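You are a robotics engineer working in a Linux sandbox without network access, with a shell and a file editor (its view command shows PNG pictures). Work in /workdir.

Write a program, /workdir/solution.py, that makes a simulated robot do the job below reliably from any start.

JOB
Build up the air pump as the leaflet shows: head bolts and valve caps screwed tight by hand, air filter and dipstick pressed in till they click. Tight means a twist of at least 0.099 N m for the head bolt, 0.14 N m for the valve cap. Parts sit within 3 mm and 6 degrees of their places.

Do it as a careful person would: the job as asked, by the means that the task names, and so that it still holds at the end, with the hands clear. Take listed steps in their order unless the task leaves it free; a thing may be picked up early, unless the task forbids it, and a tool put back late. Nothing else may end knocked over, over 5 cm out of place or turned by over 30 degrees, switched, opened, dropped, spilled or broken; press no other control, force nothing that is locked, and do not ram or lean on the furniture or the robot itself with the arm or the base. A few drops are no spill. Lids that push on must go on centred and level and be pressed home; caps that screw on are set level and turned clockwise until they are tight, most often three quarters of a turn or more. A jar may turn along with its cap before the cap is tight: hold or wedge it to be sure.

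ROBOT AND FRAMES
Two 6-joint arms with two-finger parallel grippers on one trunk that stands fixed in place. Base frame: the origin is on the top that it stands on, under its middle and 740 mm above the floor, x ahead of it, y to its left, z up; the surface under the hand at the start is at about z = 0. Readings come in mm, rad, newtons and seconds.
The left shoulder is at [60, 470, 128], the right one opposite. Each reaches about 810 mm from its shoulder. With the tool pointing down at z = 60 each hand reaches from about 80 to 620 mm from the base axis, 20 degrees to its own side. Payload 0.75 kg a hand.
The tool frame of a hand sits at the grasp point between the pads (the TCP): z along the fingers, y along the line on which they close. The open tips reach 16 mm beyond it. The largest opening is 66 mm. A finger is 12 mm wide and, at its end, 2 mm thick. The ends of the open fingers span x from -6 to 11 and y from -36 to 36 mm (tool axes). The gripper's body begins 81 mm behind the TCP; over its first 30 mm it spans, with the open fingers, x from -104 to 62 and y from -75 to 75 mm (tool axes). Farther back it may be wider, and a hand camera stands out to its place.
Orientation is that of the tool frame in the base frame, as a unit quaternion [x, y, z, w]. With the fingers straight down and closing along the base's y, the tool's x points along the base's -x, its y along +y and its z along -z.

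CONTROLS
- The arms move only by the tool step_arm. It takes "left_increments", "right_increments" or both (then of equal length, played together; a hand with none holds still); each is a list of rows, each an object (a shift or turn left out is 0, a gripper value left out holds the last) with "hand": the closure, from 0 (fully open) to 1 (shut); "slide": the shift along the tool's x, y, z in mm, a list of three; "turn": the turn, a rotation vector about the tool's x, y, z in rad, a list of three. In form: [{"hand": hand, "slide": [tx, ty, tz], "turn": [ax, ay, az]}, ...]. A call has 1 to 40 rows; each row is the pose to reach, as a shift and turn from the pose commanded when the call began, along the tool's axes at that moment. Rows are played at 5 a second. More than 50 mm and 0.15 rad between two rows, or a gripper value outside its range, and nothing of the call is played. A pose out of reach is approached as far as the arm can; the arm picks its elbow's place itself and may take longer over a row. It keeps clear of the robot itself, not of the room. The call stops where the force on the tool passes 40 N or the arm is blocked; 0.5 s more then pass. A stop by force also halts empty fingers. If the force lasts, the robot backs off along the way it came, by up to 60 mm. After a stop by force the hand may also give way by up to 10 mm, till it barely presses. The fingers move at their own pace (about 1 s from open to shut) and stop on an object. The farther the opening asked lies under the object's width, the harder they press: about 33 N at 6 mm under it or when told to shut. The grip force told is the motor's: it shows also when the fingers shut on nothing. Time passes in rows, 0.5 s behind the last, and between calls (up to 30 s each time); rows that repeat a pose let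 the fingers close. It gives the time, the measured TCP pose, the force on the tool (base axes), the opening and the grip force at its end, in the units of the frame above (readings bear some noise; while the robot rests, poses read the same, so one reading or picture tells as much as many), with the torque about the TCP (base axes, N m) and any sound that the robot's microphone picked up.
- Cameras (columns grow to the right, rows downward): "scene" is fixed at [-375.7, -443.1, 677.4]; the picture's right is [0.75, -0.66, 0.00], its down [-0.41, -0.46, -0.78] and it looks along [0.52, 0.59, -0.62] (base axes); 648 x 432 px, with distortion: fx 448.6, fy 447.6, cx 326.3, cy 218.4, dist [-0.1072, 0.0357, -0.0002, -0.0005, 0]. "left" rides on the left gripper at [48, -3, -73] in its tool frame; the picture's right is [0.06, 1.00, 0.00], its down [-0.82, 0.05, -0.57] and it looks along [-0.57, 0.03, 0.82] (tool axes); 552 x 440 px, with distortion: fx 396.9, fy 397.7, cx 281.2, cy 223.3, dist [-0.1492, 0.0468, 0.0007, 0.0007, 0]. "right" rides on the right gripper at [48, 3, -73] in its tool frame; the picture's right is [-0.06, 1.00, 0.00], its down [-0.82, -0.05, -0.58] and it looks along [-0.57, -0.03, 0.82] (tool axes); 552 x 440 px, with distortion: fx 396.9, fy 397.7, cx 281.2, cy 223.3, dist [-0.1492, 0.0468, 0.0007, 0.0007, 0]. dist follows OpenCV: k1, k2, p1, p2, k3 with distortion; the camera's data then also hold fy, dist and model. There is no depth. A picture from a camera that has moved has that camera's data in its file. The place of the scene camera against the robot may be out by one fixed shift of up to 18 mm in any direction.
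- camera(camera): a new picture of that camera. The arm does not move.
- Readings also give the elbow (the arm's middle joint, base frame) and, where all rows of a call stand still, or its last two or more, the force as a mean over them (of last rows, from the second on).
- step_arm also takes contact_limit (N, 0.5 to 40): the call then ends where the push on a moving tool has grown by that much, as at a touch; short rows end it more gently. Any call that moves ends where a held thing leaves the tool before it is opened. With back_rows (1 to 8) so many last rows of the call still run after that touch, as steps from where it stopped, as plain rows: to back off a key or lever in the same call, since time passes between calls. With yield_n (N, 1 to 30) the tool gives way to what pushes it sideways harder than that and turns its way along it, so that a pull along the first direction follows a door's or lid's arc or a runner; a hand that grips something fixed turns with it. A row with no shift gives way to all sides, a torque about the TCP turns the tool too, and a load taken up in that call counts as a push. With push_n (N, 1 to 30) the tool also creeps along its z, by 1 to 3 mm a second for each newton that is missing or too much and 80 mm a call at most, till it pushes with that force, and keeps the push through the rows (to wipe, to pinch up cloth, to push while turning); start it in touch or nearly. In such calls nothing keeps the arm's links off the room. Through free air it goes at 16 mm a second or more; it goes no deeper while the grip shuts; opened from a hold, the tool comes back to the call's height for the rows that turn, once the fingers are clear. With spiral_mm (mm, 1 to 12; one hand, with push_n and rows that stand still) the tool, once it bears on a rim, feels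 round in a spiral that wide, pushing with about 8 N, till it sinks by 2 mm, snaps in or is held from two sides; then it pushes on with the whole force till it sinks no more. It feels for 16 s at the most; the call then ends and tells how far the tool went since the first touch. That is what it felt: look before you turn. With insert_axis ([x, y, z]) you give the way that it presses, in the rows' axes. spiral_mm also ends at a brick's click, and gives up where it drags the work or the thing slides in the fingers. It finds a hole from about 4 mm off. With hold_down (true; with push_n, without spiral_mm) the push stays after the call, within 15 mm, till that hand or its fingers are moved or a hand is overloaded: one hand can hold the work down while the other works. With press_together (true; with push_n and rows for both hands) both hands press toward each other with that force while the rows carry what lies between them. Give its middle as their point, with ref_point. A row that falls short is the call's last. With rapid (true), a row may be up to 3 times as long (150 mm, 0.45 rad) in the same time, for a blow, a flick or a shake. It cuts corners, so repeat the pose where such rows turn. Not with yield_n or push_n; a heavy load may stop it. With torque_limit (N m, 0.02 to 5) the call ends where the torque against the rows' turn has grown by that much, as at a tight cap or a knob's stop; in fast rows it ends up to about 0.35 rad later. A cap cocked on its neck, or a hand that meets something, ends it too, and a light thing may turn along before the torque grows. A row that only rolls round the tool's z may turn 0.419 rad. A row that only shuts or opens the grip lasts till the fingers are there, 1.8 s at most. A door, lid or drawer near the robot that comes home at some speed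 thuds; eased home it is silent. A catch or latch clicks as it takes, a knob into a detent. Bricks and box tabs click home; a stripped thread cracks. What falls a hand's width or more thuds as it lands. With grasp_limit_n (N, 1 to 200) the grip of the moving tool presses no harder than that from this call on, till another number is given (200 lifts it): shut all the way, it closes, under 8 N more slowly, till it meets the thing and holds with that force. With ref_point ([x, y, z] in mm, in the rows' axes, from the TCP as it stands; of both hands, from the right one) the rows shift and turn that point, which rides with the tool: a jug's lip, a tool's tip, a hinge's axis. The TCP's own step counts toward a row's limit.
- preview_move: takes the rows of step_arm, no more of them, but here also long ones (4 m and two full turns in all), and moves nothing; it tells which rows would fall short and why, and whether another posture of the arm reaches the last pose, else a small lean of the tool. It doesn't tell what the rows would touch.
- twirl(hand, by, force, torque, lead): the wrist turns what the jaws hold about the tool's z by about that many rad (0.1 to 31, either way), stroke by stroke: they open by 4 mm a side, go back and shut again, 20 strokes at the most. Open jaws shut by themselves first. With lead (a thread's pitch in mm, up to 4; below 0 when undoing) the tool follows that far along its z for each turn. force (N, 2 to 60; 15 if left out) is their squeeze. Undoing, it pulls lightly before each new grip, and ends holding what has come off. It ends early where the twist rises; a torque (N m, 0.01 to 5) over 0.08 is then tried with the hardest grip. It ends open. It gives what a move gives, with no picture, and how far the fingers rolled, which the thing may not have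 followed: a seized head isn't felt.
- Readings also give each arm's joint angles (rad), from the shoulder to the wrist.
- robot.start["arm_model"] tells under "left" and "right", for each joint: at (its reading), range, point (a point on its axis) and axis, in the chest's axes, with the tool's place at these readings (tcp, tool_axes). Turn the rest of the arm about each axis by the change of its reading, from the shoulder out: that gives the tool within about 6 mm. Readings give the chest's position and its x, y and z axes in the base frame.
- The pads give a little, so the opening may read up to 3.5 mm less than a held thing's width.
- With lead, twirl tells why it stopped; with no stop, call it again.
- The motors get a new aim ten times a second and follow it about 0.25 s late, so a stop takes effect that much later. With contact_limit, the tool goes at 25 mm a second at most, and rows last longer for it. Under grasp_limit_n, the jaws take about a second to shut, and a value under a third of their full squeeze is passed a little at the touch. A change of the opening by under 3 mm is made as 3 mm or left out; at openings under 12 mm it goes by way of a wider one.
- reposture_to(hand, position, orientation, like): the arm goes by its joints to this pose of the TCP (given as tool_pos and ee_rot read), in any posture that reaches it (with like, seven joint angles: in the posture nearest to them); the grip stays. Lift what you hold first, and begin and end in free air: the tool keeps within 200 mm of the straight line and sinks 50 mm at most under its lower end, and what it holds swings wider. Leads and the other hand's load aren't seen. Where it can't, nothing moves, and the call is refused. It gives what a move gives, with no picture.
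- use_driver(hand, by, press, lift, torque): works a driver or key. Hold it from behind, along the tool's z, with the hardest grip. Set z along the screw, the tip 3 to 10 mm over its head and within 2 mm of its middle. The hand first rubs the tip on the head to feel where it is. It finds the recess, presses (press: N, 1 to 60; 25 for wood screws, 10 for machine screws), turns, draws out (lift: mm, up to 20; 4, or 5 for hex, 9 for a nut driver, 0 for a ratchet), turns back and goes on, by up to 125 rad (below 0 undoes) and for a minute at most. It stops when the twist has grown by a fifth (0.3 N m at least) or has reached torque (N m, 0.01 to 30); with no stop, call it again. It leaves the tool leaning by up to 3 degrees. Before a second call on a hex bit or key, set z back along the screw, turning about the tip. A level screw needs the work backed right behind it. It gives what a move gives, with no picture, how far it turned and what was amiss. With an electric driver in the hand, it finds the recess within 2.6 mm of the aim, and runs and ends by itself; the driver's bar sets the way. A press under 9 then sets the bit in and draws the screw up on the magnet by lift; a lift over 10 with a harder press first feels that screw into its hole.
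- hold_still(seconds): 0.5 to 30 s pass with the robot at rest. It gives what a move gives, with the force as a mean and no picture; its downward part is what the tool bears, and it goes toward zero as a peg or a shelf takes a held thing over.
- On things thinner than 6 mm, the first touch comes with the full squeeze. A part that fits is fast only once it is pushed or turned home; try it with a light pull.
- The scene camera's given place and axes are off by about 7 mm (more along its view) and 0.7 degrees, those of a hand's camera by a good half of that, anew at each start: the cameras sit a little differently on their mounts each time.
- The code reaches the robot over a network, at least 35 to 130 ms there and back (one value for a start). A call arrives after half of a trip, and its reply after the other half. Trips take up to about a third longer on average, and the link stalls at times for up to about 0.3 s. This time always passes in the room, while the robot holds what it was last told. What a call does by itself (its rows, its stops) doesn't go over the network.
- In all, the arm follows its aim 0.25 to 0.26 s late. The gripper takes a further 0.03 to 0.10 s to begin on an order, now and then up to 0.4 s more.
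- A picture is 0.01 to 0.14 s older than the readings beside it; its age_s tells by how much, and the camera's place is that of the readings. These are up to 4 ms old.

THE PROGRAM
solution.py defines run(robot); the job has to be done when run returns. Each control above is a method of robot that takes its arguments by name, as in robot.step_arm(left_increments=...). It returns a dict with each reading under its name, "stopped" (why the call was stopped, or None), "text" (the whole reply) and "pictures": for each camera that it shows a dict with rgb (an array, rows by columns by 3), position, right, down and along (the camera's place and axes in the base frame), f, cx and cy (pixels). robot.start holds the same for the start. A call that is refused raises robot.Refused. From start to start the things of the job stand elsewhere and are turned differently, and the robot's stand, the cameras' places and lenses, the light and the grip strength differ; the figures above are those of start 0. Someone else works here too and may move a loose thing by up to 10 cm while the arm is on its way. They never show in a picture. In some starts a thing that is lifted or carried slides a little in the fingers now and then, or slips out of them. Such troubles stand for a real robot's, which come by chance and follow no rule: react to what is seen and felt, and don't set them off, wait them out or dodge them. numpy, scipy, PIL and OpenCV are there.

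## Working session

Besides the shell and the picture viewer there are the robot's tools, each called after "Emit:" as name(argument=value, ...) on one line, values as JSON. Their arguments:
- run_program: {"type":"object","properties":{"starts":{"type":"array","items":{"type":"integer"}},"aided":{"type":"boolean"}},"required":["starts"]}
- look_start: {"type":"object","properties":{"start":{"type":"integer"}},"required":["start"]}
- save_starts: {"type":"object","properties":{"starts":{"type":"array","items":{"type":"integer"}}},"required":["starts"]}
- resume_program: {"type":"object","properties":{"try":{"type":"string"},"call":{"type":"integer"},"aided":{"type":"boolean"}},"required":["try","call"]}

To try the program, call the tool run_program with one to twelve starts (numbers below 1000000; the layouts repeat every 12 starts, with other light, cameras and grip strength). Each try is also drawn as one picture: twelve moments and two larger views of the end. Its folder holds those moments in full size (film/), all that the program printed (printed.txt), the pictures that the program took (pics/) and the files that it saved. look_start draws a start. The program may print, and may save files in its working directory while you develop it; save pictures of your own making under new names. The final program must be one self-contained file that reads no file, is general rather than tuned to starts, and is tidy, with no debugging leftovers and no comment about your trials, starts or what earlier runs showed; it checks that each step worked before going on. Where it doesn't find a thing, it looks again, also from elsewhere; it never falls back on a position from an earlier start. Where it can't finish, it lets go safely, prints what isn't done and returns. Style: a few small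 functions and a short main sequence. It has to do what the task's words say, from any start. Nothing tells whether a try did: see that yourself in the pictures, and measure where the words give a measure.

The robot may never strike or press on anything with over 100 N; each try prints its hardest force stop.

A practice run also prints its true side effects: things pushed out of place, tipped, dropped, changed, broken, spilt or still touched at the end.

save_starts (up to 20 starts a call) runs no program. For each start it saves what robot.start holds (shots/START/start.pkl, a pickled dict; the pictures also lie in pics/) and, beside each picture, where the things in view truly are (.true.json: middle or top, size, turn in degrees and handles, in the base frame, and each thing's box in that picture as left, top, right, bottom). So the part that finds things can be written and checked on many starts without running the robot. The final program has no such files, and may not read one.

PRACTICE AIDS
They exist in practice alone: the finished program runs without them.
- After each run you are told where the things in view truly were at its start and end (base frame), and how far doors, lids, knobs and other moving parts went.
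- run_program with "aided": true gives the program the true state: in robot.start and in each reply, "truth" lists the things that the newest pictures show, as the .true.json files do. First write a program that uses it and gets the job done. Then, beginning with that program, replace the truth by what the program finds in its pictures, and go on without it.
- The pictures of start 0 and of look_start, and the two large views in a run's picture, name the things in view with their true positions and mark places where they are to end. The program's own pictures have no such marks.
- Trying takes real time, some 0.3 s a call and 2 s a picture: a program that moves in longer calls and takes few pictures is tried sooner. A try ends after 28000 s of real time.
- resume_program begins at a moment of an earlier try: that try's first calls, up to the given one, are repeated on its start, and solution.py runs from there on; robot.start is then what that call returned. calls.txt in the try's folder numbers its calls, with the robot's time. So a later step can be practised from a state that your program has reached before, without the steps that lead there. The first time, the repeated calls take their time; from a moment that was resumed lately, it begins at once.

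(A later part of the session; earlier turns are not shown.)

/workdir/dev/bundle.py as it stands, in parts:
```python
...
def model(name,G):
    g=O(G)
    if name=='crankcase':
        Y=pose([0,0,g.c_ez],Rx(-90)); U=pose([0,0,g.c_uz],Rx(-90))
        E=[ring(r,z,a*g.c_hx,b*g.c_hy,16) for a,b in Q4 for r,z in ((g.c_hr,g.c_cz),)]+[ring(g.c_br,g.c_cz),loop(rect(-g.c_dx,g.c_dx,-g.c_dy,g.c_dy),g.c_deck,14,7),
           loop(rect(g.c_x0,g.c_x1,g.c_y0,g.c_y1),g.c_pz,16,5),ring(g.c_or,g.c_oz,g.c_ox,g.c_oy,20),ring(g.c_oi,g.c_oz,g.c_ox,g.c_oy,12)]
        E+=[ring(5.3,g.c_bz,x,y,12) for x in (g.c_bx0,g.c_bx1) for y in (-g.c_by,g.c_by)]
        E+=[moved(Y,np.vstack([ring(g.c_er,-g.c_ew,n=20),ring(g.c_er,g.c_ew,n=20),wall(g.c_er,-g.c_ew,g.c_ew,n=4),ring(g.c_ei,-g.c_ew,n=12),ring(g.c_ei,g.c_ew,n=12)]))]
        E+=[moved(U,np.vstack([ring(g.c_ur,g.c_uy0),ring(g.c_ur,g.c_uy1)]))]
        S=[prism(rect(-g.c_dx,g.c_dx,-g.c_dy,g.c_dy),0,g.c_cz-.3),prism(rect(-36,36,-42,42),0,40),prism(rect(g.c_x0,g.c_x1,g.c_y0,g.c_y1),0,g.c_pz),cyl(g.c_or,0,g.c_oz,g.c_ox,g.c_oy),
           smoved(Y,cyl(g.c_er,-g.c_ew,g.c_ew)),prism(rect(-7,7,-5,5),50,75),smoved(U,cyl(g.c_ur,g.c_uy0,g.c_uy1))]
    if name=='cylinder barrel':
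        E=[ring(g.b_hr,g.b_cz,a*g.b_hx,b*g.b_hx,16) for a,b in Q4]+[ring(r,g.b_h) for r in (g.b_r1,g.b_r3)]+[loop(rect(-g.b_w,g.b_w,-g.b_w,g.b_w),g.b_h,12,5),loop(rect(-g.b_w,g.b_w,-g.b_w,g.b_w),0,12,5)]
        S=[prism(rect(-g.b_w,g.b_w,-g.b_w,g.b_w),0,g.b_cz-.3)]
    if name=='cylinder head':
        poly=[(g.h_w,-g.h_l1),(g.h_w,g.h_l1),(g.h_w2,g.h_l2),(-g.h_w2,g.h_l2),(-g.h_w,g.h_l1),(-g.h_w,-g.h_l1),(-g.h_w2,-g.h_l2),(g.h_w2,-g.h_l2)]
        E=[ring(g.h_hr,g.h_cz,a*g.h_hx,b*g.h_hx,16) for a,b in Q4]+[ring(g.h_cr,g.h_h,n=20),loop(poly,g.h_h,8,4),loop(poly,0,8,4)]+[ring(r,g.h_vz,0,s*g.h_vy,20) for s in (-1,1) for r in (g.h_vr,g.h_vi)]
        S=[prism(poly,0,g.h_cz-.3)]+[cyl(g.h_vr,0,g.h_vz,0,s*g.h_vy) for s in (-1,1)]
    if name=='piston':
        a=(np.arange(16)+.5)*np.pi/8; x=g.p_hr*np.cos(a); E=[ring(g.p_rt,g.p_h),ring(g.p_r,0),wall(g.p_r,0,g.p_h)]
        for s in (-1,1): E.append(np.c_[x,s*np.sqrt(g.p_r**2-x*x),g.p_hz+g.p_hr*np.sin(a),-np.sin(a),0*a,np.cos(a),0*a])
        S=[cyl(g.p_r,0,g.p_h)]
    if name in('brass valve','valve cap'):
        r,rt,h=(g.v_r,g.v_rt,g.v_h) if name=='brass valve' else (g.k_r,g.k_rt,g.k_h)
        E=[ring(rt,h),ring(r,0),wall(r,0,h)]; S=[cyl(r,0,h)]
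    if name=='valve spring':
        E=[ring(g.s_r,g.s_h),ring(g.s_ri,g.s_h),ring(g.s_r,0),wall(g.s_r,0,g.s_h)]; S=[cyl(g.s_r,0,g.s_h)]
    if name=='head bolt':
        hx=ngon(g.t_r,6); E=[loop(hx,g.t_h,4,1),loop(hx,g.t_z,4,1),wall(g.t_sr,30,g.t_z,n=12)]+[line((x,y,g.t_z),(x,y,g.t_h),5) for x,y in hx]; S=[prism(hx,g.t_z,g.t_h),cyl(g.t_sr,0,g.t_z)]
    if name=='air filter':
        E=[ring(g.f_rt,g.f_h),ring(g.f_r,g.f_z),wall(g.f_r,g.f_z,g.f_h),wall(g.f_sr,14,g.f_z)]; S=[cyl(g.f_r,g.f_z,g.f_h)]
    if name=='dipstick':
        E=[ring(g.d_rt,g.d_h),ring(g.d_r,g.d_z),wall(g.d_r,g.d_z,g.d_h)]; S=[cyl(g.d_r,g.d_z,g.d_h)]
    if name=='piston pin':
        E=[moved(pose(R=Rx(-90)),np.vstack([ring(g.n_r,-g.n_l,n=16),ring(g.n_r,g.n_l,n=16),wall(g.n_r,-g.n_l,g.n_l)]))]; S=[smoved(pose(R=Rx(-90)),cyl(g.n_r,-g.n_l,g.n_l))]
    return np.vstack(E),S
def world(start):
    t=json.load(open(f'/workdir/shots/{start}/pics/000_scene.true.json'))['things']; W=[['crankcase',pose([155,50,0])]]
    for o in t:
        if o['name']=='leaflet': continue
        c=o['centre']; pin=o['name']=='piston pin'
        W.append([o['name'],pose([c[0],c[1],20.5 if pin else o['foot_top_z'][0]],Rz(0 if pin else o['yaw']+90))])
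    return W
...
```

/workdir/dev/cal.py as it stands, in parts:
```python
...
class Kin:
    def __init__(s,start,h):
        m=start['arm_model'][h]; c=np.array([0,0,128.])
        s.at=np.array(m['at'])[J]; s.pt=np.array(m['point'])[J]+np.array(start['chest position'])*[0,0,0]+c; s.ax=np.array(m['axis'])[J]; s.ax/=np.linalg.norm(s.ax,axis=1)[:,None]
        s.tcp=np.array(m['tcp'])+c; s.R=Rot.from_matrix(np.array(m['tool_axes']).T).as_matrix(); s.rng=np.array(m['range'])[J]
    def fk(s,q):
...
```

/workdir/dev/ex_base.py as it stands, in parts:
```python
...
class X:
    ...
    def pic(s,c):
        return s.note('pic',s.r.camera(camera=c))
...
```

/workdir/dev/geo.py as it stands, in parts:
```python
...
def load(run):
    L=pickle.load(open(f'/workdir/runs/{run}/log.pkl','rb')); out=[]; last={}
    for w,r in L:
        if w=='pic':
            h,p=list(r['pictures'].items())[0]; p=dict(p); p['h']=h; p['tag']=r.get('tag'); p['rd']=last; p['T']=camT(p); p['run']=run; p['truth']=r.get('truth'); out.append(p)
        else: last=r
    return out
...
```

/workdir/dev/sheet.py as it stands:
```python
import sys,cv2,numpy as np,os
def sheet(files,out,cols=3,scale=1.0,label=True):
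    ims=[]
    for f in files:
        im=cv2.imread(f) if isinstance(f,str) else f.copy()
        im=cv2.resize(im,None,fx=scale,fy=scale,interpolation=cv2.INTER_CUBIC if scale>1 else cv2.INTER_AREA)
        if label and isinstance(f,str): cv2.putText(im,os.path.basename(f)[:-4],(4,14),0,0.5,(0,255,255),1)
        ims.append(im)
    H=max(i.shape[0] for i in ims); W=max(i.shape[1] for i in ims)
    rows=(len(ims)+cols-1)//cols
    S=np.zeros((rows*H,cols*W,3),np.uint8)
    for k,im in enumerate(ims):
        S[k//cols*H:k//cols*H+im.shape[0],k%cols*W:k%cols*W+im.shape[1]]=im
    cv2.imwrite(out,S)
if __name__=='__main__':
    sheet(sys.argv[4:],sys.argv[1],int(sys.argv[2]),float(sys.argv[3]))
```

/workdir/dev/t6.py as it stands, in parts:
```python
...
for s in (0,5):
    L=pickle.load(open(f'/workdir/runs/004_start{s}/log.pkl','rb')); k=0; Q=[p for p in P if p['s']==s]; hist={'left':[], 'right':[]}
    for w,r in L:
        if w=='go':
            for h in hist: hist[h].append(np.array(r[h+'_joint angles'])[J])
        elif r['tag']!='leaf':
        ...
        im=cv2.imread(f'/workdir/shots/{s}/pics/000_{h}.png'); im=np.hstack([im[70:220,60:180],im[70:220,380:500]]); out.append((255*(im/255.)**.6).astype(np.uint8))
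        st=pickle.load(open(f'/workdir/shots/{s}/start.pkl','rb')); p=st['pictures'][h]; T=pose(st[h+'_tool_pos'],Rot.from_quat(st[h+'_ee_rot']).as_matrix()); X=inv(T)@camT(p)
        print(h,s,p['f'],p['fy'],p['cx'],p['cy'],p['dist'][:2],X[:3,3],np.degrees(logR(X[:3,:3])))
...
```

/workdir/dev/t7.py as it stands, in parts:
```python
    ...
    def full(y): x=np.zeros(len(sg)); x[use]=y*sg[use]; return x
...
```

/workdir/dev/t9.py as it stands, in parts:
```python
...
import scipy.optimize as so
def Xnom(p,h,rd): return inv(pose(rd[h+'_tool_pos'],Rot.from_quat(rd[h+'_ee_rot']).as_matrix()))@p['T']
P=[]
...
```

View /workdir/v/a.png

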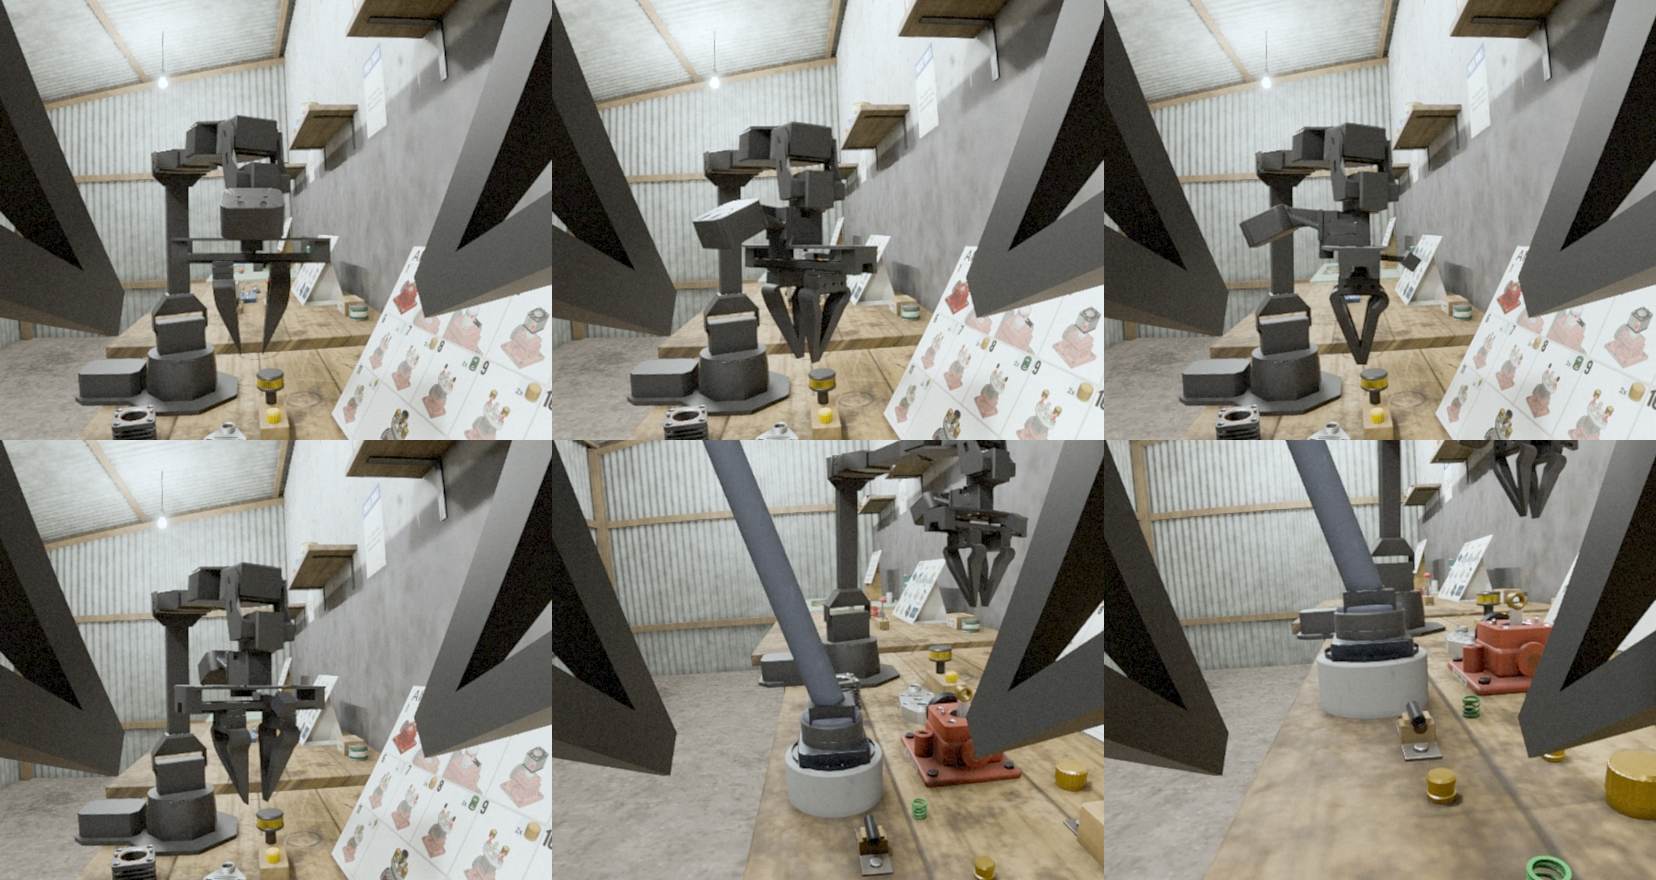

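```bash
mkdir -p /workdir/src; cd /workdir/src; cat > a_geometry.py <<'EOF'
"""Builds up the air pump of the leaflet with two soft arms.

The hand cameras match the edges of the parts' shapes. One Kalman filter
holds the places of all parts together with the errors of both arms and
cameras, so that a held part can be steered against the very hole it goes in.
Lengths are in mm; poses are 4 x 4 matrices.
"""
import itertools

import cv2
import numpy as np
from scipy.spatial import ConvexHull
from scipy.spatial.transform import Rotation

inv, norm = np.linalg.inv, np.linalg.norm
UP = np.array([0., 0., 1.])


class Trouble(Exception):
    """A step did not work out."""


# ---------------------------------------------------------------- geometry

def shift(x=0., y=0., z=0.):
    T = np.eye(4)
    T[:3, 3] = x, y, z
    return T


def twist(d):
    """The pose made of a shift d[:3] and a rotation vector d[3:]."""
    T = shift(*d[:3])
    T[:3, :3] = cv2.Rodrigues(np.array(d[3:], float))[0]
    return T


def untwist(T):
    return np.r_[T[:3, 3], Rotation.from_matrix(T[:3, :3]).as_rotvec()]


def turn(x=0., y=0., z=0.):
    """A rotation vector in degrees, as a pose."""
    return twist(np.radians([0, 0, 0, x, y, z]))


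def carry(T, points):
    return np.asarray(points) @ T[:3, :3].T + T[:3, 3]


def adjoint(T):
    R, p = T[:3, :3], T[:3, 3]
    return np.block([[R, np.cross(p, R.T).T], [np.zeros((3, 3)), R]])


def heading(v):
    return np.degrees(np.arctan2(v[1], v[0]))


def angle(a, b):
    return np.degrees(np.arccos(np.clip(a @ b / norm(a) / norm(b), -1, 1)))


def hand_pose(point, yaw, lean=0., roll=0.):
    """Fingers down, the camera facing yaw; lean swings the fingers that way too."""
    return shift(*point) @ turn(z=yaw) @ turn(y=180 - lean) @ turn(x=roll)


# ------------------------------------------------------------------ shapes
# An edge sample is (point, tangent, radius). With a radius it stands for the
# outline of a cylinder about that line, wherever it is seen from.

def ring(r, z, x=0., y=0., n=24):
    a = (np.arange(n) + .5) * 2 * np.pi / n
    return np.c_[x + r * np.cos(a), y + r * np.sin(a), z + 0 * a, -np.sin(a), np.cos(a), 0 * a, 0 * a]


def line(a, b, n=8, radius=0.):
    a, b = np.array(a, float), np.array(b, float)
    t = (np.arange(n)[:, None] + .5) / n
    return np.c_[a + (b - a) * t, np.tile((b - a) / norm(b - a), (n, 1)), np.full(n, radius)]


def wall(r, z0, z1, x=0., y=0., n=6):
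    return np.vstack([line((x, y, z0), (x, y, z1), n, s * r) for s in (-1, 1)])


def loop(corners, z, n=10, trim=.1):
    p = np.c_[np.array(corners, float), np.full(len(corners), z)]
    return np.vstack([line(a + trim * (b - a), b + trim * (a - b), n) for a, b in zip(p, np.roll(p, -1, 0))])


def carry_edges(T, edges):
    return np.c_[carry(T, edges[:, :3]), edges[:, 3:6] @ T[:3, :3].T, edges[:, 6]]


def rect(x0, x1, y0, y1):
    return [(x0, y0), (x1, y0), (x1, y1), (x0, y1)]


def polygon(r, n=16, x=0., y=0.):
    return [(x + r * np.cos(a), y + r * np.sin(a)) for a in np.arange(n) * 2 * np.pi / n]


def prism(corners, z0, z1):
    return np.array([(x, y, z) for x, y in corners for z in (z0, z1)], float)


def rod(r, z0, z1, x=0., y=0.):
    return prism(polygon(r, 16, x, y), z0, z1)


class Shape:
    """Edges to match, and convex lumps that hide things or are in the way."""

    def __init__(self, edges, lumps, colour=None):
        self.edges = np.vstack(edges) if edges else np.zeros((0, 7))
        self.lumps, self.colour = lumps, colour
        self.planes = [np.unique(ConvexHull(v).equations.round(4), axis=0) for v in lumps]
        self.corners = np.vstack(lumps)
        self.middle = (self.corners.min(0) + self.corners.max(0)) / 2
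        self.radius = norm(self.corners - self.middle, axis=1).max()

    def hides(self, eye, points):
        hidden = np.zeros(len(points), bool)
        for planes in self.planes:
            rate = (points - eye) @ planes[:, :3].T
            t = -(planes[:, :3] @ eye + planes[:, 3] + .3) / np.where(rate == 0, 1e-9, rate)
            hidden |= np.where(rate < 0, t, 0).max(1).clip(0) < np.where(rate >= 0, t, 1).min(1).clip(max=1)
        return hidden

    def distance(self, points):
        return np.min([(points @ p[:, :3].T + p[:, 3]).max(1) for p in self.planes], axis=0)


DECK, PIN_Z, BARREL_TOP, HEAD_TOP, SEAT_TOP = 58, 82, 108, 128, 136
BOLT_HOLES = [(22, 22), (-22, 22), (22, -22), (-22, -22)]
SEATS = [(0, 48), (0, -48)]
FILLER = (-47, 0, 37)
ALONG_Y = turn(x=-90)


def crankcase_shape():
    eye, pulley = shift(z=PIN_Z) @ ALONG_Y, shift(z=38.2) @ ALONG_Y
    deck, plate = rect(-33, 33, -37, 37), rect(-61.7, 45.4, -61.9, 61.9)
    edges = [ring(3.95, 57, x, y, 14) for x, y in BOLT_HOLES]
    edges += [ring(5.3, 14.5, x, y, 12) for x in (-51.3, 35.3) for y in (-51, 51)]
    edges += [ring(15.8, 57), loop(deck, DECK, 14), loop(plate, 7, 16, .05),
              ring(11.1, 37.1, -47, n=20), ring(4.8, 37.1, -47, n=12),
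              carry_edges(eye, np.vstack([ring(8.4, -5.9, n=16), ring(8.4, 5.9, n=16), wall(8.4, -5, 5, n=3)])),
              carry_edges(pulley, np.vstack([ring(26.8, 47.9, n=28), ring(26.8, 63, n=28)]))]
    lumps = [prism(deck, 0, 56.8), prism(rect(-36, 36, -44, 42), 0, 40), prism(plate, 0, 7), rod(11.1, 0, 37.1, -47),
             carry(eye, rod(8.4, -5.9, 5.9)), prism(rect(-7, 7, -5, 5), 50, 75), carry(pulley, rod(26.8, 47.9, 63))]
    return Shape(edges, lumps, 'red')


def piston_shape():
    a = (np.arange(16) + .5) * np.pi / 8
    x, z = 6.1 * np.cos(a), 16.6 + 6.1 * np.sin(a)
    holes = [np.c_[x, s * np.sqrt(18 ** 2 - x * x), z, -np.sin(a), 0 * a, np.cos(a), 0 * a] for s in (-1, 1)]
    return Shape([ring(17, 34, n=32), ring(18, 33, n=32), ring(18, .5, n=32), wall(18, 1, 32, n=8)] + holes,
                 [rod(18, 0, 33)], 'light')


def barrel_shape():
    side = rect(-28.9, 28.9, -28.9, 28.9)
    edges = [ring(4.25, 49, x, y, 14) for x, y in BOLT_HOLES]
    edges += [ring(21.4, 50, n=32), ring(18, 49, n=32), loop(side, 49.9, 12), loop(side, .5, 12)]
    return Shape(edges, [prism(side, 0, 48.8)], 'dark')


def head_shape():
    side = [(29, -29), (29, 29), (8.8, 61.4), (-8.8, 61.4), (-29, 29), (-29, -29), (-8.8, -61.4), (8.8, -61.4)]
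    edges = [ring(4.2, 19.2, x, y, 14) for x, y in BOLT_HOLES]
    edges += [ring(r, 28, x, y, 20) for x, y in SEATS for r in (10.1, 7.7)]
    edges += [ring(6.9, 19.8, n=20), loop(side, 19.8, 8), loop(side, .3, 5)]
    return Shape(edges, [prism(side, 0, 19)] + [rod(10.1, 0, 28, x, y) for x, y in SEATS], 'light')


def bolt_shape():
    head = polygon(7.4, 6)
    edges = [loop(head, 103.8, 4), loop(head, 83.5, 4), wall(3.5, 2, 83, n=20), ring(3.2, .3, n=12)]
    edges += [line((x, y, 85), (x, y, 103), 5) for x, y in head]
    return Shape(edges, [prism(head, 83.5, 103.8), rod(3.5, 0, 84)], 'brass')


def finger_shape(opening):
    edges, lumps = [], []
    for s in (-1, 1):
        def at(x, y, z):
            return np.array([x, s * (opening / 2 + y), z])
        front, back, nail = at(8.6, 0, 16), at(-1.3, -.1, 15.7), at(8.6, 1.5, 16)
        heel, knuckle = at(-14.3, 3.5, -20), at(15.7, 17.5, -20)
        edges += [line(.85 * front + .15 * back, .1 * front + .9 * back, 6),
                  line(.94 * back + .06 * heel, 1.2 * heel - .2 * back, 12),
                  line(.9 * nail + .1 * knuckle, .2 * nail + .8 * knuckle, 12)]
        middle = [heel, knuckle, at(15.7, 3.5, -20), at(-14.3, 17.5, -20)]
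        lumps += [np.array([front, back, nail, at(-1.3, 1.5, 15.7)] + middle),
                  np.array(middle + [at(x, y, z) for x in (-23, 22) for y in (6, 38) for z in (-42, -70)])]
    return Shape(edges, lumps)


SHAPES = {
    'crankcase': crankcase_shape(),
    'piston': piston_shape(),
    'piston pin': Shape([ring(4.85, -14.3, n=16), ring(4.85, 14.3, n=16), wall(4.9, -14, 14, n=12)],
                        [rod(4.9, -14.3, 14.3)], 'dark'),
    'barrel': barrel_shape(),
    'head': head_shape(),
    'head bolt': bolt_shape(),
    'valve': Shape([ring(6.4, 14), ring(7.3, 13), ring(7.3, .5), wall(7.3, 7, 13, n=4)], [rod(7.3, 0, 13)], 'brass'),
    'valve spring': Shape([ring(7.1, 15), ring(5.3, 15), ring(7.1, 0), wall(7.1, 0, 15)], [rod(7.1, 0, 15)], 'green'),
    'valve cap': Shape([ring(13.4, 22, n=32), ring(14.4, 21, n=32), ring(14.4, .5, n=32), wall(14.4, 1, 20, n=8)],
                       [rod(14.4, 0, 21)], 'brass'),
    'air filter': Shape([ring(21.7, 59, n=32), ring(21.5, 38, n=32), wall(21.3, 38, 58), wall(8.5, 14, 36)],
                        [rod(21.5, 38, 59), rod(8.5, 0, 38)], 'dark'),
    'dipstick': Shape([ring(8.2, 43), ring(9.5, 41.5), ring(9.5, 28), wall(9.5, 28, 41)],
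                      [rod(9.5, 28, 41.5), rod(2, 0, 28)], 'brass'),
    'mast': Shape([], [rod(46, 0, 52), rod(38, 0, 110), carry(shift(z=100) @ turn(y=-21), rod(24, 0, 500))]),
}
EOF
cat > b_belief.py <<'EOF'


# ------------------------------------------------------------------ belief

class Belief:
    """A Kalman filter over a tree of frames; each frame has six error terms."""

    def __init__(self):
        self.frames, self.cov = [], np.zeros((0, 0))

    def add(self, frame):
        self.frames.append(frame)
        self.cov = np.pad(self.cov, (0, 6))
        return slice(len(self.cov) - 6, len(self.cov))

    def accept(self, change, cov):
        for frame in self.frames:
            frame.correct(change[frame.slot])
        self.cov = (cov + cov.T) / 2


def spread(mm, degrees):
    return np.r_[np.broadcast_to(mm, 3), np.radians(np.broadcast_to(degrees, 3))]


class Frame:
    """An uncertain pose on a parent frame, or on the bench; it may have a shape."""

    def __init__(self, belief, parent=None, pose=np.eye(4), sigma=np.zeros(6), name=None):
        self.belief, self.slot = belief, belief.add(self)
        self.name, self.shape = name, SHAPES.get(name)
        self.put(parent, pose, sigma)

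    def put(self, parent, pose, sigma):
        self.parent, self.local = parent, pose
        self.fade(0, sigma)

    def fade(self, keep, sigma):
        """Keeps a share of what is known about this frame, and fills up with sigma."""
        cov = self.belief.cov
        cov[self.slot] *= keep
        cov[:, self.slot] *= keep
        self.loosen(np.sqrt(1 - keep ** 2) * sigma)

    def loosen(self, sigma):
        self.belief.cov[self.slot, self.slot] += np.diag(sigma ** 2)

    def correct(self, change):
        if change.any():
            self.local = self.local @ twist(change)

    def link(self, base, change):
        T = base @ self.local @ twist(change)
        return T, adjoint(T)

    def locate(self, change):
        """The pose under a change of the errors, and its rates by all the errors."""
        base, rates = self.parent.locate(change) if self.parent else (np.eye(4), np.zeros((6, len(change))))
        T, rates[:, self.slot] = self.link(base, change[self.slot])
        return T, rates

    @property
    def pose(self):
        return (self.parent.pose if self.parent else np.eye(4)) @ self.local


class Joints(Frame):
    """The six joints of an arm; their errors are offsets of the angles read."""
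    USED = [0, 1, 3, 4, 5, 6]

    def __init__(self, belief, base, model, tcp):
        self.rest, self.limits = np.array(model['at'])[self.USED], np.array(model['range'])[self.USED]
        self.points = np.array(model['point'])[self.USED] + np.subtract(tcp, model['tcp'])
        self.axes = np.array(model['axis'])[self.USED]
        self.axes /= norm(self.axes, axis=1, keepdims=True)
        self.end = shift(*tcp)
        self.end[:3, :3] = Rotation.from_matrix(np.transpose(model['tool_axes'])).as_matrix()
        self.read, self.offsets = self.rest.copy(), np.zeros(6)
        super().__init__(belief, base, self.end, np.radians([.7, .7, .7, 2.5, 2, 3.5]))

    def forward(self, q):
        T, rates = np.eye(4), np.zeros((6, 6))
        for j, (point, axis) in enumerate(zip(self.points, self.axes)):
            rates[3:, j], rates[:3, j] = T[:3, :3] @ axis, carry(T, point)
            step = twist(np.r_[0, 0, 0, axis * (q[j] - self.rest[j])])
            step[:3, 3] = point - step[:3, :3] @ point
            T = T @ step
        rates[:3] = np.cross(rates[:3].T, rates[3:].T).T
        return T @ self.end, rates

    def inverse(self, T, q):
        """The angles near q that give the pose, or None."""
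        for _ in range(40):
            now, rates = self.forward(q)
            step = np.linalg.lstsq(rates, adjoint(now) @ untwist(inv(now) @ T), rcond=None)[0]
            q = q + step / max(1, np.abs(step).max() / .4)
            if np.abs(step).max() < 1e-5:
                return q
        return None

    def correct(self, change):
        self.offsets = self.offsets + change
        self.local = self.forward(self.read + self.offsets)[0]

    def link(self, base, change):
        T, rates = self.forward(self.read + self.offsets + change)
        return base @ T, adjoint(base) @ rates


# ---------------------------------------------------------------- pictures

class Picture:
    """A camera picture with its lens, its colour gradients and its colour maps."""
    BINS = 12

    def __init__(self, data):
        self.rgb = data['rgb']
        self.size = np.array(self.rgb.shape[1::-1])
        self.focus = np.array([data['f'], data.get('fy', data['f'])])
        self.centre = np.array([data['cx'], data['cy']])
        self.dist = np.array(data.get('dist', np.zeros(5)), float)
        self.read_pose = shift(*data['position'])
        self.read_pose[:3, :3] = Rotation.from_matrix(np.c_[data['right'], data['down'], data['along']]).as_matrix()
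        r, g, b = cv2.split(16 * np.sqrt(self.rgb.astype(np.float32) + 8))
        tones = cv2.GaussianBlur(cv2.merge([(r + g + b) / 3, 1.5 * (r - g), .6 * (r + g - 2 * b)]), (0, 0), .8)
        self.gx, self.gy = cv2.Sobel(tones, -1, 1, 0) / 8, cv2.Sobel(tones, -1, 0, 1) / 8
        self.maps = {}

    def project(self, points):
        k, x = self.dist, points[:, :2] / points[:, 2:].clip(1)
        r2 = (x ** 2).sum(1, keepdims=True).clip(max=2)
        bent = x * (1 + k[0] * r2 + k[1] * r2 ** 2) + 2 * x.prod(1, keepdims=True) * k[2:4] + (r2 + 2 * x ** 2) * k[3:1:-1]
        return bent * self.focus + self.centre

    def rays(self, pixels):
        x = (np.reshape(pixels, (-1, 1, 2)) - self.centre) / self.focus
        x = cv2.undistortPoints(x, np.eye(3), self.dist).reshape(-1, 2)
        return np.c_[x, np.ones(len(x))] / np.hypot(1, norm(x, axis=1, keepdims=True))

    def inside(self, points, pixels, margin=4):
        return (points[:, 2] > 20) & (pixels > margin).all(1) & (pixels < self.size - 1 - margin).all(1)

    def outline(self, edges):
        """Edges in the camera's frame as points in space, pixels and pixel normals."""
        points, tangent, radius = edges[:, :3], edges[:, 3:6], edges[:, 6:]
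        side = np.cross(tangent, points)
        reach = norm(side, axis=1, keepdims=True) + 1e-9
        k = (radius / reach).clip(-.99, .99)
        points = points + radius * (side * np.sqrt(1 - k * k) + np.cross(tangent, side) * k) / reach
        pixels = self.project(points)
        along = self.project(points + .1 * tangent) - pixels
        return points, pixels, along[:, ::-1] * [1, -1] / (norm(along, axis=1, keepdims=True) + 1e-9)

    def edges_near(self, pixels, normals, reach):
        """How far along each normal the likeliest edge lies, and how clear it is (0 to 1)."""
        s = np.arange(-reach - .5, reach + .6, .5)
        nx, ny = normals[:, :1, None], normals[:, 1:, None]
        gx = gy = 0
        for aside in (-1, 0, 1):
            at = (pixels + aside * normals[:, ::-1] * [1, -1])[:, None] + s[:, None] * normals[:, None]
            gx = gx + cv2.remap(self.gx, at.astype(np.float32), None, cv2.INTER_LINEAR) / 3
            gy = gy + cv2.remap(self.gy, at.astype(np.float32), None, cv2.INTER_LINEAR) / 3
        across = norm(gx * nx + gy * ny, axis=2)
        clean = (across - norm(gx * ny - gy * nx, axis=2)).clip(0)[:, 1:-1]
        clean *= (across[:, 1:-1] >= across[:, :-2]) & (across[:, 1:-1] > across[:, 2:])
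        i, j = np.arange(len(pixels)), (np.sqrt(clean) * np.exp(-1.4 * (s[1:-1] / reach) ** 2)).argmax(1)
        a, b, c = across[i, j], across[i, j + 1], across[i, j + 2]
        offset = s[j + 1] + .25 * ((a - c) / (a - 2 * b + c).clip(max=-1e-6)).clip(-1, 1)
        return offset, clean[i, j] ** 2 / (clean[i, j] ** 2 + 2.5 ** 2)

    def edge_maps(self):
        """For each direction, how clear an edge passes close by each pixel."""
        if 'edges' not in self.maps:
            half = self.BINS // 2
            g = [norm(self.gx * float(np.cos(a)) + self.gy * float(np.sin(a)), axis=2)
                 for a in np.arange(self.BINS) * np.pi / self.BINS]
            clean = [(g[k] - g[k - half]).clip(0) for k in range(self.BINS)]
            self.maps['edges'] = np.array([cv2.GaussianBlur(cv2.dilate(c / (c + 4), np.ones((3, 3))), (0, 0), 1.2)
                                           for c in clean])
        return self.maps['edges']

    def slide(self, pixels, normals, reach):
        """The match of an outline for each shift of up to reach pixels."""
        maps, score = self.edge_maps(), np.zeros((2 * reach + 1, 2 * reach + 1), np.float32)
        bins = np.round(np.arctan2(normals[:, 1], normals[:, 0]) / np.pi * self.BINS).astype(int) % self.BINS
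        for k, (u, v) in zip(bins, pixels.round().astype(int) - reach):
            patch = maps[k, max(v, 0):max(v + 2 * reach + 1, 0), max(u, 0):max(u + 2 * reach + 1, 0)]
            score[max(-v, 0):, max(-u, 0):][:patch.shape[0], :patch.shape[1]] += patch - .15
        return score / len(pixels) + .15


class View:
    """A picture just taken by a camera frame, with the things that may show in it."""

    def __init__(self, picture, camera, things):
        self.picture, self.camera, self.things, self.belief = picture, camera, things, camera.belief

    def relative(self, thing, change):
        """The thing's pose in the camera's frame, and its rates there."""
        (eye, eye_rates), (T, rates) = self.camera.locate(change), thing.locate(change)
        return inv(eye) @ T, adjoint(inv(eye)) @ (rates - eye_rates)

    def seen(self, thing, T, points, pixels):
        """Which points of a thing at T are in the picture and hidden by nothing."""
        ok = self.picture.inside(points, pixels)
        to_camera = inv(self.camera.pose)
        for other in [thing] + [t for t in self.things if t is not thing]:
            place = T if other is thing else to_camera @ other.pose
            middle = carry(place, other.shape.middle)
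            t = (points @ middle / (points ** 2).sum(1)).clip(0, 1)
            near = ok & (norm(points * t[:, None] - middle, axis=1) < other.shape.radius)
            if near.any():
                ok[near] = ~other.shape.hides(inv(place)[:3, 3], carry(inv(place), points[near]))
        return ok

    def shown(self, thing, T):
        points, pixels, normals = self.picture.outline(carry_edges(T, thing.shape.edges))
        ok = self.seen(thing, T, points, pixels)
        return thing.shape.edges[ok], points[ok], pixels[ok], normals[ok]

    def pixel_rates(self, points, pixels):
        rates = np.stack([self.picture.project(points + .01 * e) - pixels for e in np.eye(3)], axis=2) / .01
        return np.concatenate([rates, np.cross(points[:, None], rates)], axis=2)

    def solve(self, thing, change, edges, goals, weights, scale, rounds):
        """The change of the errors that brings these edges onto their goals."""
        cov = self.belief.cov
        for _ in range(rounds):
            T, rates = self.relative(thing, change)
            points, pixels, normals = self.picture.outline(carry_edges(T, edges))
            J = np.einsum('ni,nij->nj', normals, self.pixel_rates(points, pixels))
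            miss = ((goals - pixels) * normals).sum(1)
            w = weights / (1 + (miss / scale) ** 2) ** 2 / max(1.5, scale) ** 2
            H = J.T @ (w[:, None] * J)
            gain = cov @ rates.T @ inv(np.eye(6) + H @ rates @ cov @ rates.T)
            change = gain @ (J.T @ (w * miss) + H @ rates @ change)
        return change, cov - gain @ H @ rates @ cov

    def starts(self, thing, count):
        """Changes of the errors to begin a fit from, after a search as wide as the doubt."""
        zero = np.zeros(len(self.belief.cov))
        T, rates = self.relative(thing, zero)
        edges, points, pixels, _ = self.shown(thing, T)
        if len(edges) < 12:
            return []
        doubt, J = rates @ self.belief.cov @ rates.T, self.pixel_rates(points, pixels)
        width = np.sqrt(np.einsum('nij,jk,nik->n', J, doubt, J).mean())
        if width < 1.5:
            return [zero]
        drift = J.mean(0) @ doubt @ J.mean(0).T + np.eye(2)
        bend = np.sqrt(np.einsum('nij,jk,nik->n', J - J.mean(0), doubt, J - J.mean(0)).mean())
        reach = int(min(3.5 * np.sqrt(drift.diagonal().max()) + 2, 120))
        grid = np.stack(np.meshgrid(*[np.arange(-reach, reach + 1)] * 2), axis=2)
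        penalty = .006 * np.einsum('uvi,ij,uvj->uv', grid, inv(drift), grid)
        edges, found = edges[::len(edges) // 130 + 1], []
        centre = self.picture.outline(carry_edges(T, edges))[1].mean(0)
        draws = np.random.default_rng(0).multivariate_normal(np.zeros(6), doubt, int(min(4 * bend ** 2, 150)) + 1,
                                                             check_valid='ignore')
        for draw in np.vstack([np.zeros(6), 1.2 * draws]):
            _, pixels, normals = self.picture.outline(carry_edges(twist(draw) @ T, edges))
            pixels += centre - pixels.mean(0)
            score = self.picture.slide(pixels, normals, reach) - penalty
            found.append((score.max(), pixels + grid.reshape(-1, 2)[score.argmax()]))
        found.sort(key=lambda f: -f[0])
        return [self.solve(thing, zero, edges, goals, np.full(len(edges), 1e4), 300, 4)[0] for _, goals in found[:count]]

    def refine(self, thing, change):
        """Fits the thing's edges; gives the match (0 to 1), the change and its covariance."""
        for reach in (6, 4, 3, 2, 2):
            edges, _, pixels, normals = self.shown(thing, self.relative(thing, change)[0])
            if len(edges) < 12:
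                return 0., change, None
            offset, clear = self.picture.edges_near(pixels, normals, reach)
            change, cov = self.solve(thing, change, edges, pixels + offset[:, None] * normals, clear, reach / 2, 2)
        return float(np.mean(clear * np.exp(-(offset / 1.3) ** 2))), change, cov

    def fit(self, thing, count=3):
        fits = [self.refine(thing, change) for change in self.starts(thing, count)]
        return max(fits, key=lambda f: f[0], default=(0., None, None))

    def track(self, thing, least=.4):
        """Takes the thing's fit into the belief if it matches well enough."""
        match, change, cov = self.fit(thing)
        if match >= least:
            self.belief.accept(change, cov)
        return match >= least
EOF
cat > ../dev/t11.py <<'EOF'
import sys,pickle,json,time
exec(open('/workdir/src/a_geometry.py').read()); exec(open('/workdir/src/b_belief.py').read())
np.set_printoptions(linewidth=200,precision=2,suppress=True)
from sheet import sheet
s=int(sys.argv[1]); start=pickle.load(open(f'/workdir/shots/{s}/start.pkl','rb'))
B=Belief(); A={}
class Arm: pass
for h in('left','right'):
    a=A[h]=Arm(); a.base=Frame(B,sigma=spread((4,4,1.5),(.15,.15,0))); a.j=Joints(B,a.base,start['arm_model'][h],start[h+'_tool_pos'])
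    a.tool=Frame(B,a.j,sigma=spread(.4,.15)); pic=Picture(start['pictures'][h]); a.mount=inv(a.j.end)@pic.read_pose
    a.cam=Frame(B,a.tool,a.mount,spread((3.5,3.5,7),.45)); a.f=Frame(B,a.tool); a.f.shape=finger_shape(65.9)
    v=View(pic,a.cam,[a.f]); t=time.time(); m=v.fit(a.f)[0]; v.track(a.f); print(h,m,untwist(inv(a.mount)@a.cam.local),time.time()-t)
NM={'cylinder barrel':'barrel','cylinder head':'head','brass valve':'valve'}
things=[Frame(B,None,shift(160,45)@turn(z=3),spread((8,8,.1),(.05,.05,4)),'crankcase')]; tr=[shift(155,50)]
for o in json.load(open(f'/workdir/shots/{s}/pics/000_scene.true.json'))['things']:
    n=NM.get(o['name'],o['name']); c=o['centre']
    if n=='leaflet': continue
    T=shift(*c)@ALONG_Y if n=='piston pin' else shift(c[0],c[1],o['foot_top_z'][0])@turn(z=o['yaw']+90); tr.append(T)
    things.append(Frame(B,None,shift(2,-2)@T,spread((3,3,.1),(.05,.05,5)) if n!='piston pin' else spread((3,1,3),1),n))
mast=Frame(B,name='mast')
L=pickle.load(open(f'/workdir/runs/004_start{s}/log.pkl','rb'))
for w,r in L:
    if w=='go': last=r; continue
    if r['tag']=='leaf': continue
    h,d=list(r['pictures'].items())[0]; a=A[h]; pic=Picture(d); a.j.read=a.j.inverse(pic.read_pose@inv(a.mount),np.array(last[h+'_joint angles'])[Joints.USED]); a.j.correct(np.zeros(6))
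    a.tool.local=np.eye(4); a.tool.fade(0,spread(.4,.15)); before=a.tool.pose
    v=View(pic,a.cam,things+[a.f,mast]); o=[]; t=time.time()
    for th in things:
        if norm(th.pose[:3,3]-a.cam.pose[:3,3])>260: continue
        m,ch,cov=v.fit(th)
        if m>0: o.append(f'{th.name}:{m:.2f}')
        if m>.4: B.accept(ch,cov)
    print(h[0],r['tag'][:6],untwist(inv(before)@a.tool.pose)[:3],f'{time.time()-t:.1f}s',' '.join(o).replace('head bolt','bolt').replace('valve ','').replace('crank',''))
for th,T in zip(things,tr): print(th.name,th.pose[:3,3]-T[:3,3],end='; ')
for h,a in A.items(): print('\n',h,np.degrees(a.j.offsets),a.base.local[:3,3],untwist(inv(a.mount)@a.cam.local)[:3])
EOF
cd ../dev; python3 t11.py 0
```

```text
left 0.9592192840937994 [ 1.15  3.19  9.02 -0.    0.   -0.  ] 0.4756436347961426
right 0.9304692815930659 [ 1.45  4.58 13.04  0.   -0.   -0.  ] 0.4867432117462158
l case [-4.14 -5.7  -3.02] 0.7s case:0.82
l case [ 1.76  0.72 -0.27] 0.2s case:0.83
l case [0.01 0.29 0.07] 0.2s case:0.73
l case [-0.38 -0.02 -0.2 ] 0.2s case:0.78
l case [0.2  0.3  0.02] 0.2s case:0.79
l case [0.91 0.37 0.16] 0.2s case:0.79
l case [-0.23  0.11 -0.02] 0.2s case:0.78
l case [-0.49 -0.08 -0.34] 0.1s case:0.81
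l cylind [ 0.46  2.19 -0.05] 0.6s barrel:0.77 head:0.80 dipstick:0.56
l cylind [ 0.39  0.11 -0.18] 0.2s head:0.78
l cylind [ 0.02  0.08 -0.18] 0.2s head:0.84
l cylind [0.23 0.19 0.03] 0.2s barrel:0.63 head:0.77
l cylind [-0.44 -0.03 -0.24] 0.2s piston:0.64 barrel:0.91
l cylind [ 0.1  -0.05  0.12] 0.2s barrel:0.86 head:0.72
l cylind [ 0.01  0.43 -0.22] 0.1s barrel:0.78
l cylind [0.16 0.42 0.03] 0.1s barrel:0.81
l piston [ 0. -0. -0.] 0.0s 
l piston [ 0.03 -0.15  0.09] 0.2s piston:0.68
l piston [-0.18  0.29 -0.  ] 0.2s case:0.46 piston:0.66
l piston [0.02 0.16 0.32] 0.2s case:0.50 piston:0.71
l stand [ 0.21 -0.14 -0.04] 0.3s air filter:0.80 dipstick:0.61
l stand [0.14 0.1  0.01] 0.3s head:0.77 air filter:0.56 dipstick:0.59
l stand [ 0.23 -0.18  0.25] 0.2s head:0.75 air filter:0.52 dipstick:0.58
r case [-4.04  4.85 -3.35] 0.6s case:0.80
r case [-0.52 -0.22 -0.2 ] 0.2s case:0.81
r case [ 0.28 -0.81  0.32] 0.3s case:0.81 piston:0.69 cap:0.65
r case [0.03 0.27 0.2 ] 0.2s case:0.84
r case [ 0.57 -0.61  0.19] 0.1s case:0.81
r case [-0.35 -0.25 -0.33] 0.2s case:0.77
r case [-0.34  0.23  0.05] 0.2s case:0.76
r case [ 0.42 -0.56  0.12] 0.2s case:0.76
r bolts [ 0.18  0.52 -0.03] 0.3s bolt:0.57 bolt:0.56 bolt:0.58
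r bolts [ 0.06 -0.18  0.02] 0.3s bolt:0.65 bolt:0.63 bolt:0.57 bolt:0.53
r bolts [ 0.19  0.25 -0.1 ] 0.2s bolt:0.58 bolt:0.69 bolt:0.61 bolt:0.69
r bolts [-0.1   0.24  0.07] 0.2s bolt:0.64 bolt:0.57 bolt:0.63
r piston [-0.54  0.07 -0.01] 0.2s piston pin:0.56 spring:0.83
r piston [ 0.26 -0.28  0.01] 0.3s piston pin:0.63 valve:0.81 spring:0.90
r piston [-0.26  0.05 -0.27] 0.2s piston pin:0.72 spring:0.91
r brass  [0.09 0.12 0.39] 0.3s case:0.44 spring:0.89 valve:0.80
r brass  [ 0.36 -0.09 -0.03] 0.4s spring:0.83 valve:0.62 bolt:0.39 cap:0.45
r brass  [-0.23  0.37 -0.21] 0.2s piston pin:0.64 spring:0.88 valve:0.74
r valve  [-0.55  0.7   0.07] 0.4s valve:0.75 valve:0.64 spring:0.80 cap:0.62
r valve  [0.4  0.35 0.3 ] 0.4s valve:0.67 valve:0.60 spring:0.91 bolt:0.02 bolt:0.34 cap:0.60
r valve  [-0.64  0.25 -0.05] 0.3s piston pin:0.66 valve:0.67 spring:0.88
r valve  [-0.14 -0.29  0.36] 0.4s piston pin:0.71 spring:0.88 valve:0.77 cap:0.49
r valve  [-0.1   0.12  0.24] 0.4s valve:0.66 bolt:0.44 bolt:0.48 bolt:0.33 cap:0.58
r valve  [-0.47  0.11 -0.  ] 0.3s piston pin:0.57 valve:0.65 spring:0.84 valve:0.67 cap:0.59
crankcase [ 1.72 -1.79  0.02]; piston [ 2.08 -1.54  0.01]; piston pin [ 1.98 -2.79 -0.2 ]; barrel [ 1.52 -1.48 -0.  ]; head [ 1.53 -1.23 -0.01]; valve [ 2.4  -2.02 -0.04]; valve spring [ 2.75 -2.7   0.01]; valve [ 2.26 -2.79 -0.01]; valve spring [ 2.9  -2.72  0.03]; head bolt [ 2.28 -1.94 -0.02]; head bolt [ 2.27 -1.92 -0.03]; head bolt [ 1.76 -1.59  0.04]; head bolt [ 2.31 -1.64 -0.  ]; valve cap [ 1.66 -1.85  0.  ]; valve cap [ 1.93 -1.91 -0.01]; air filter [ 1.55 -1.93 -0.02]; dipstick [ 1.7  -1.81  0.02]; 
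 left [-0.94 -0.43  0.03  2.94 -0.11 -1.46] [1.82 0.21 0.38] [1.21 2.96 8.89]

 right [-0.69 -0.34  0.01  2.37 -1.39 -1.31] [-2.97 -1.23  0.46] [ 1.42  4.57 13.08]
```

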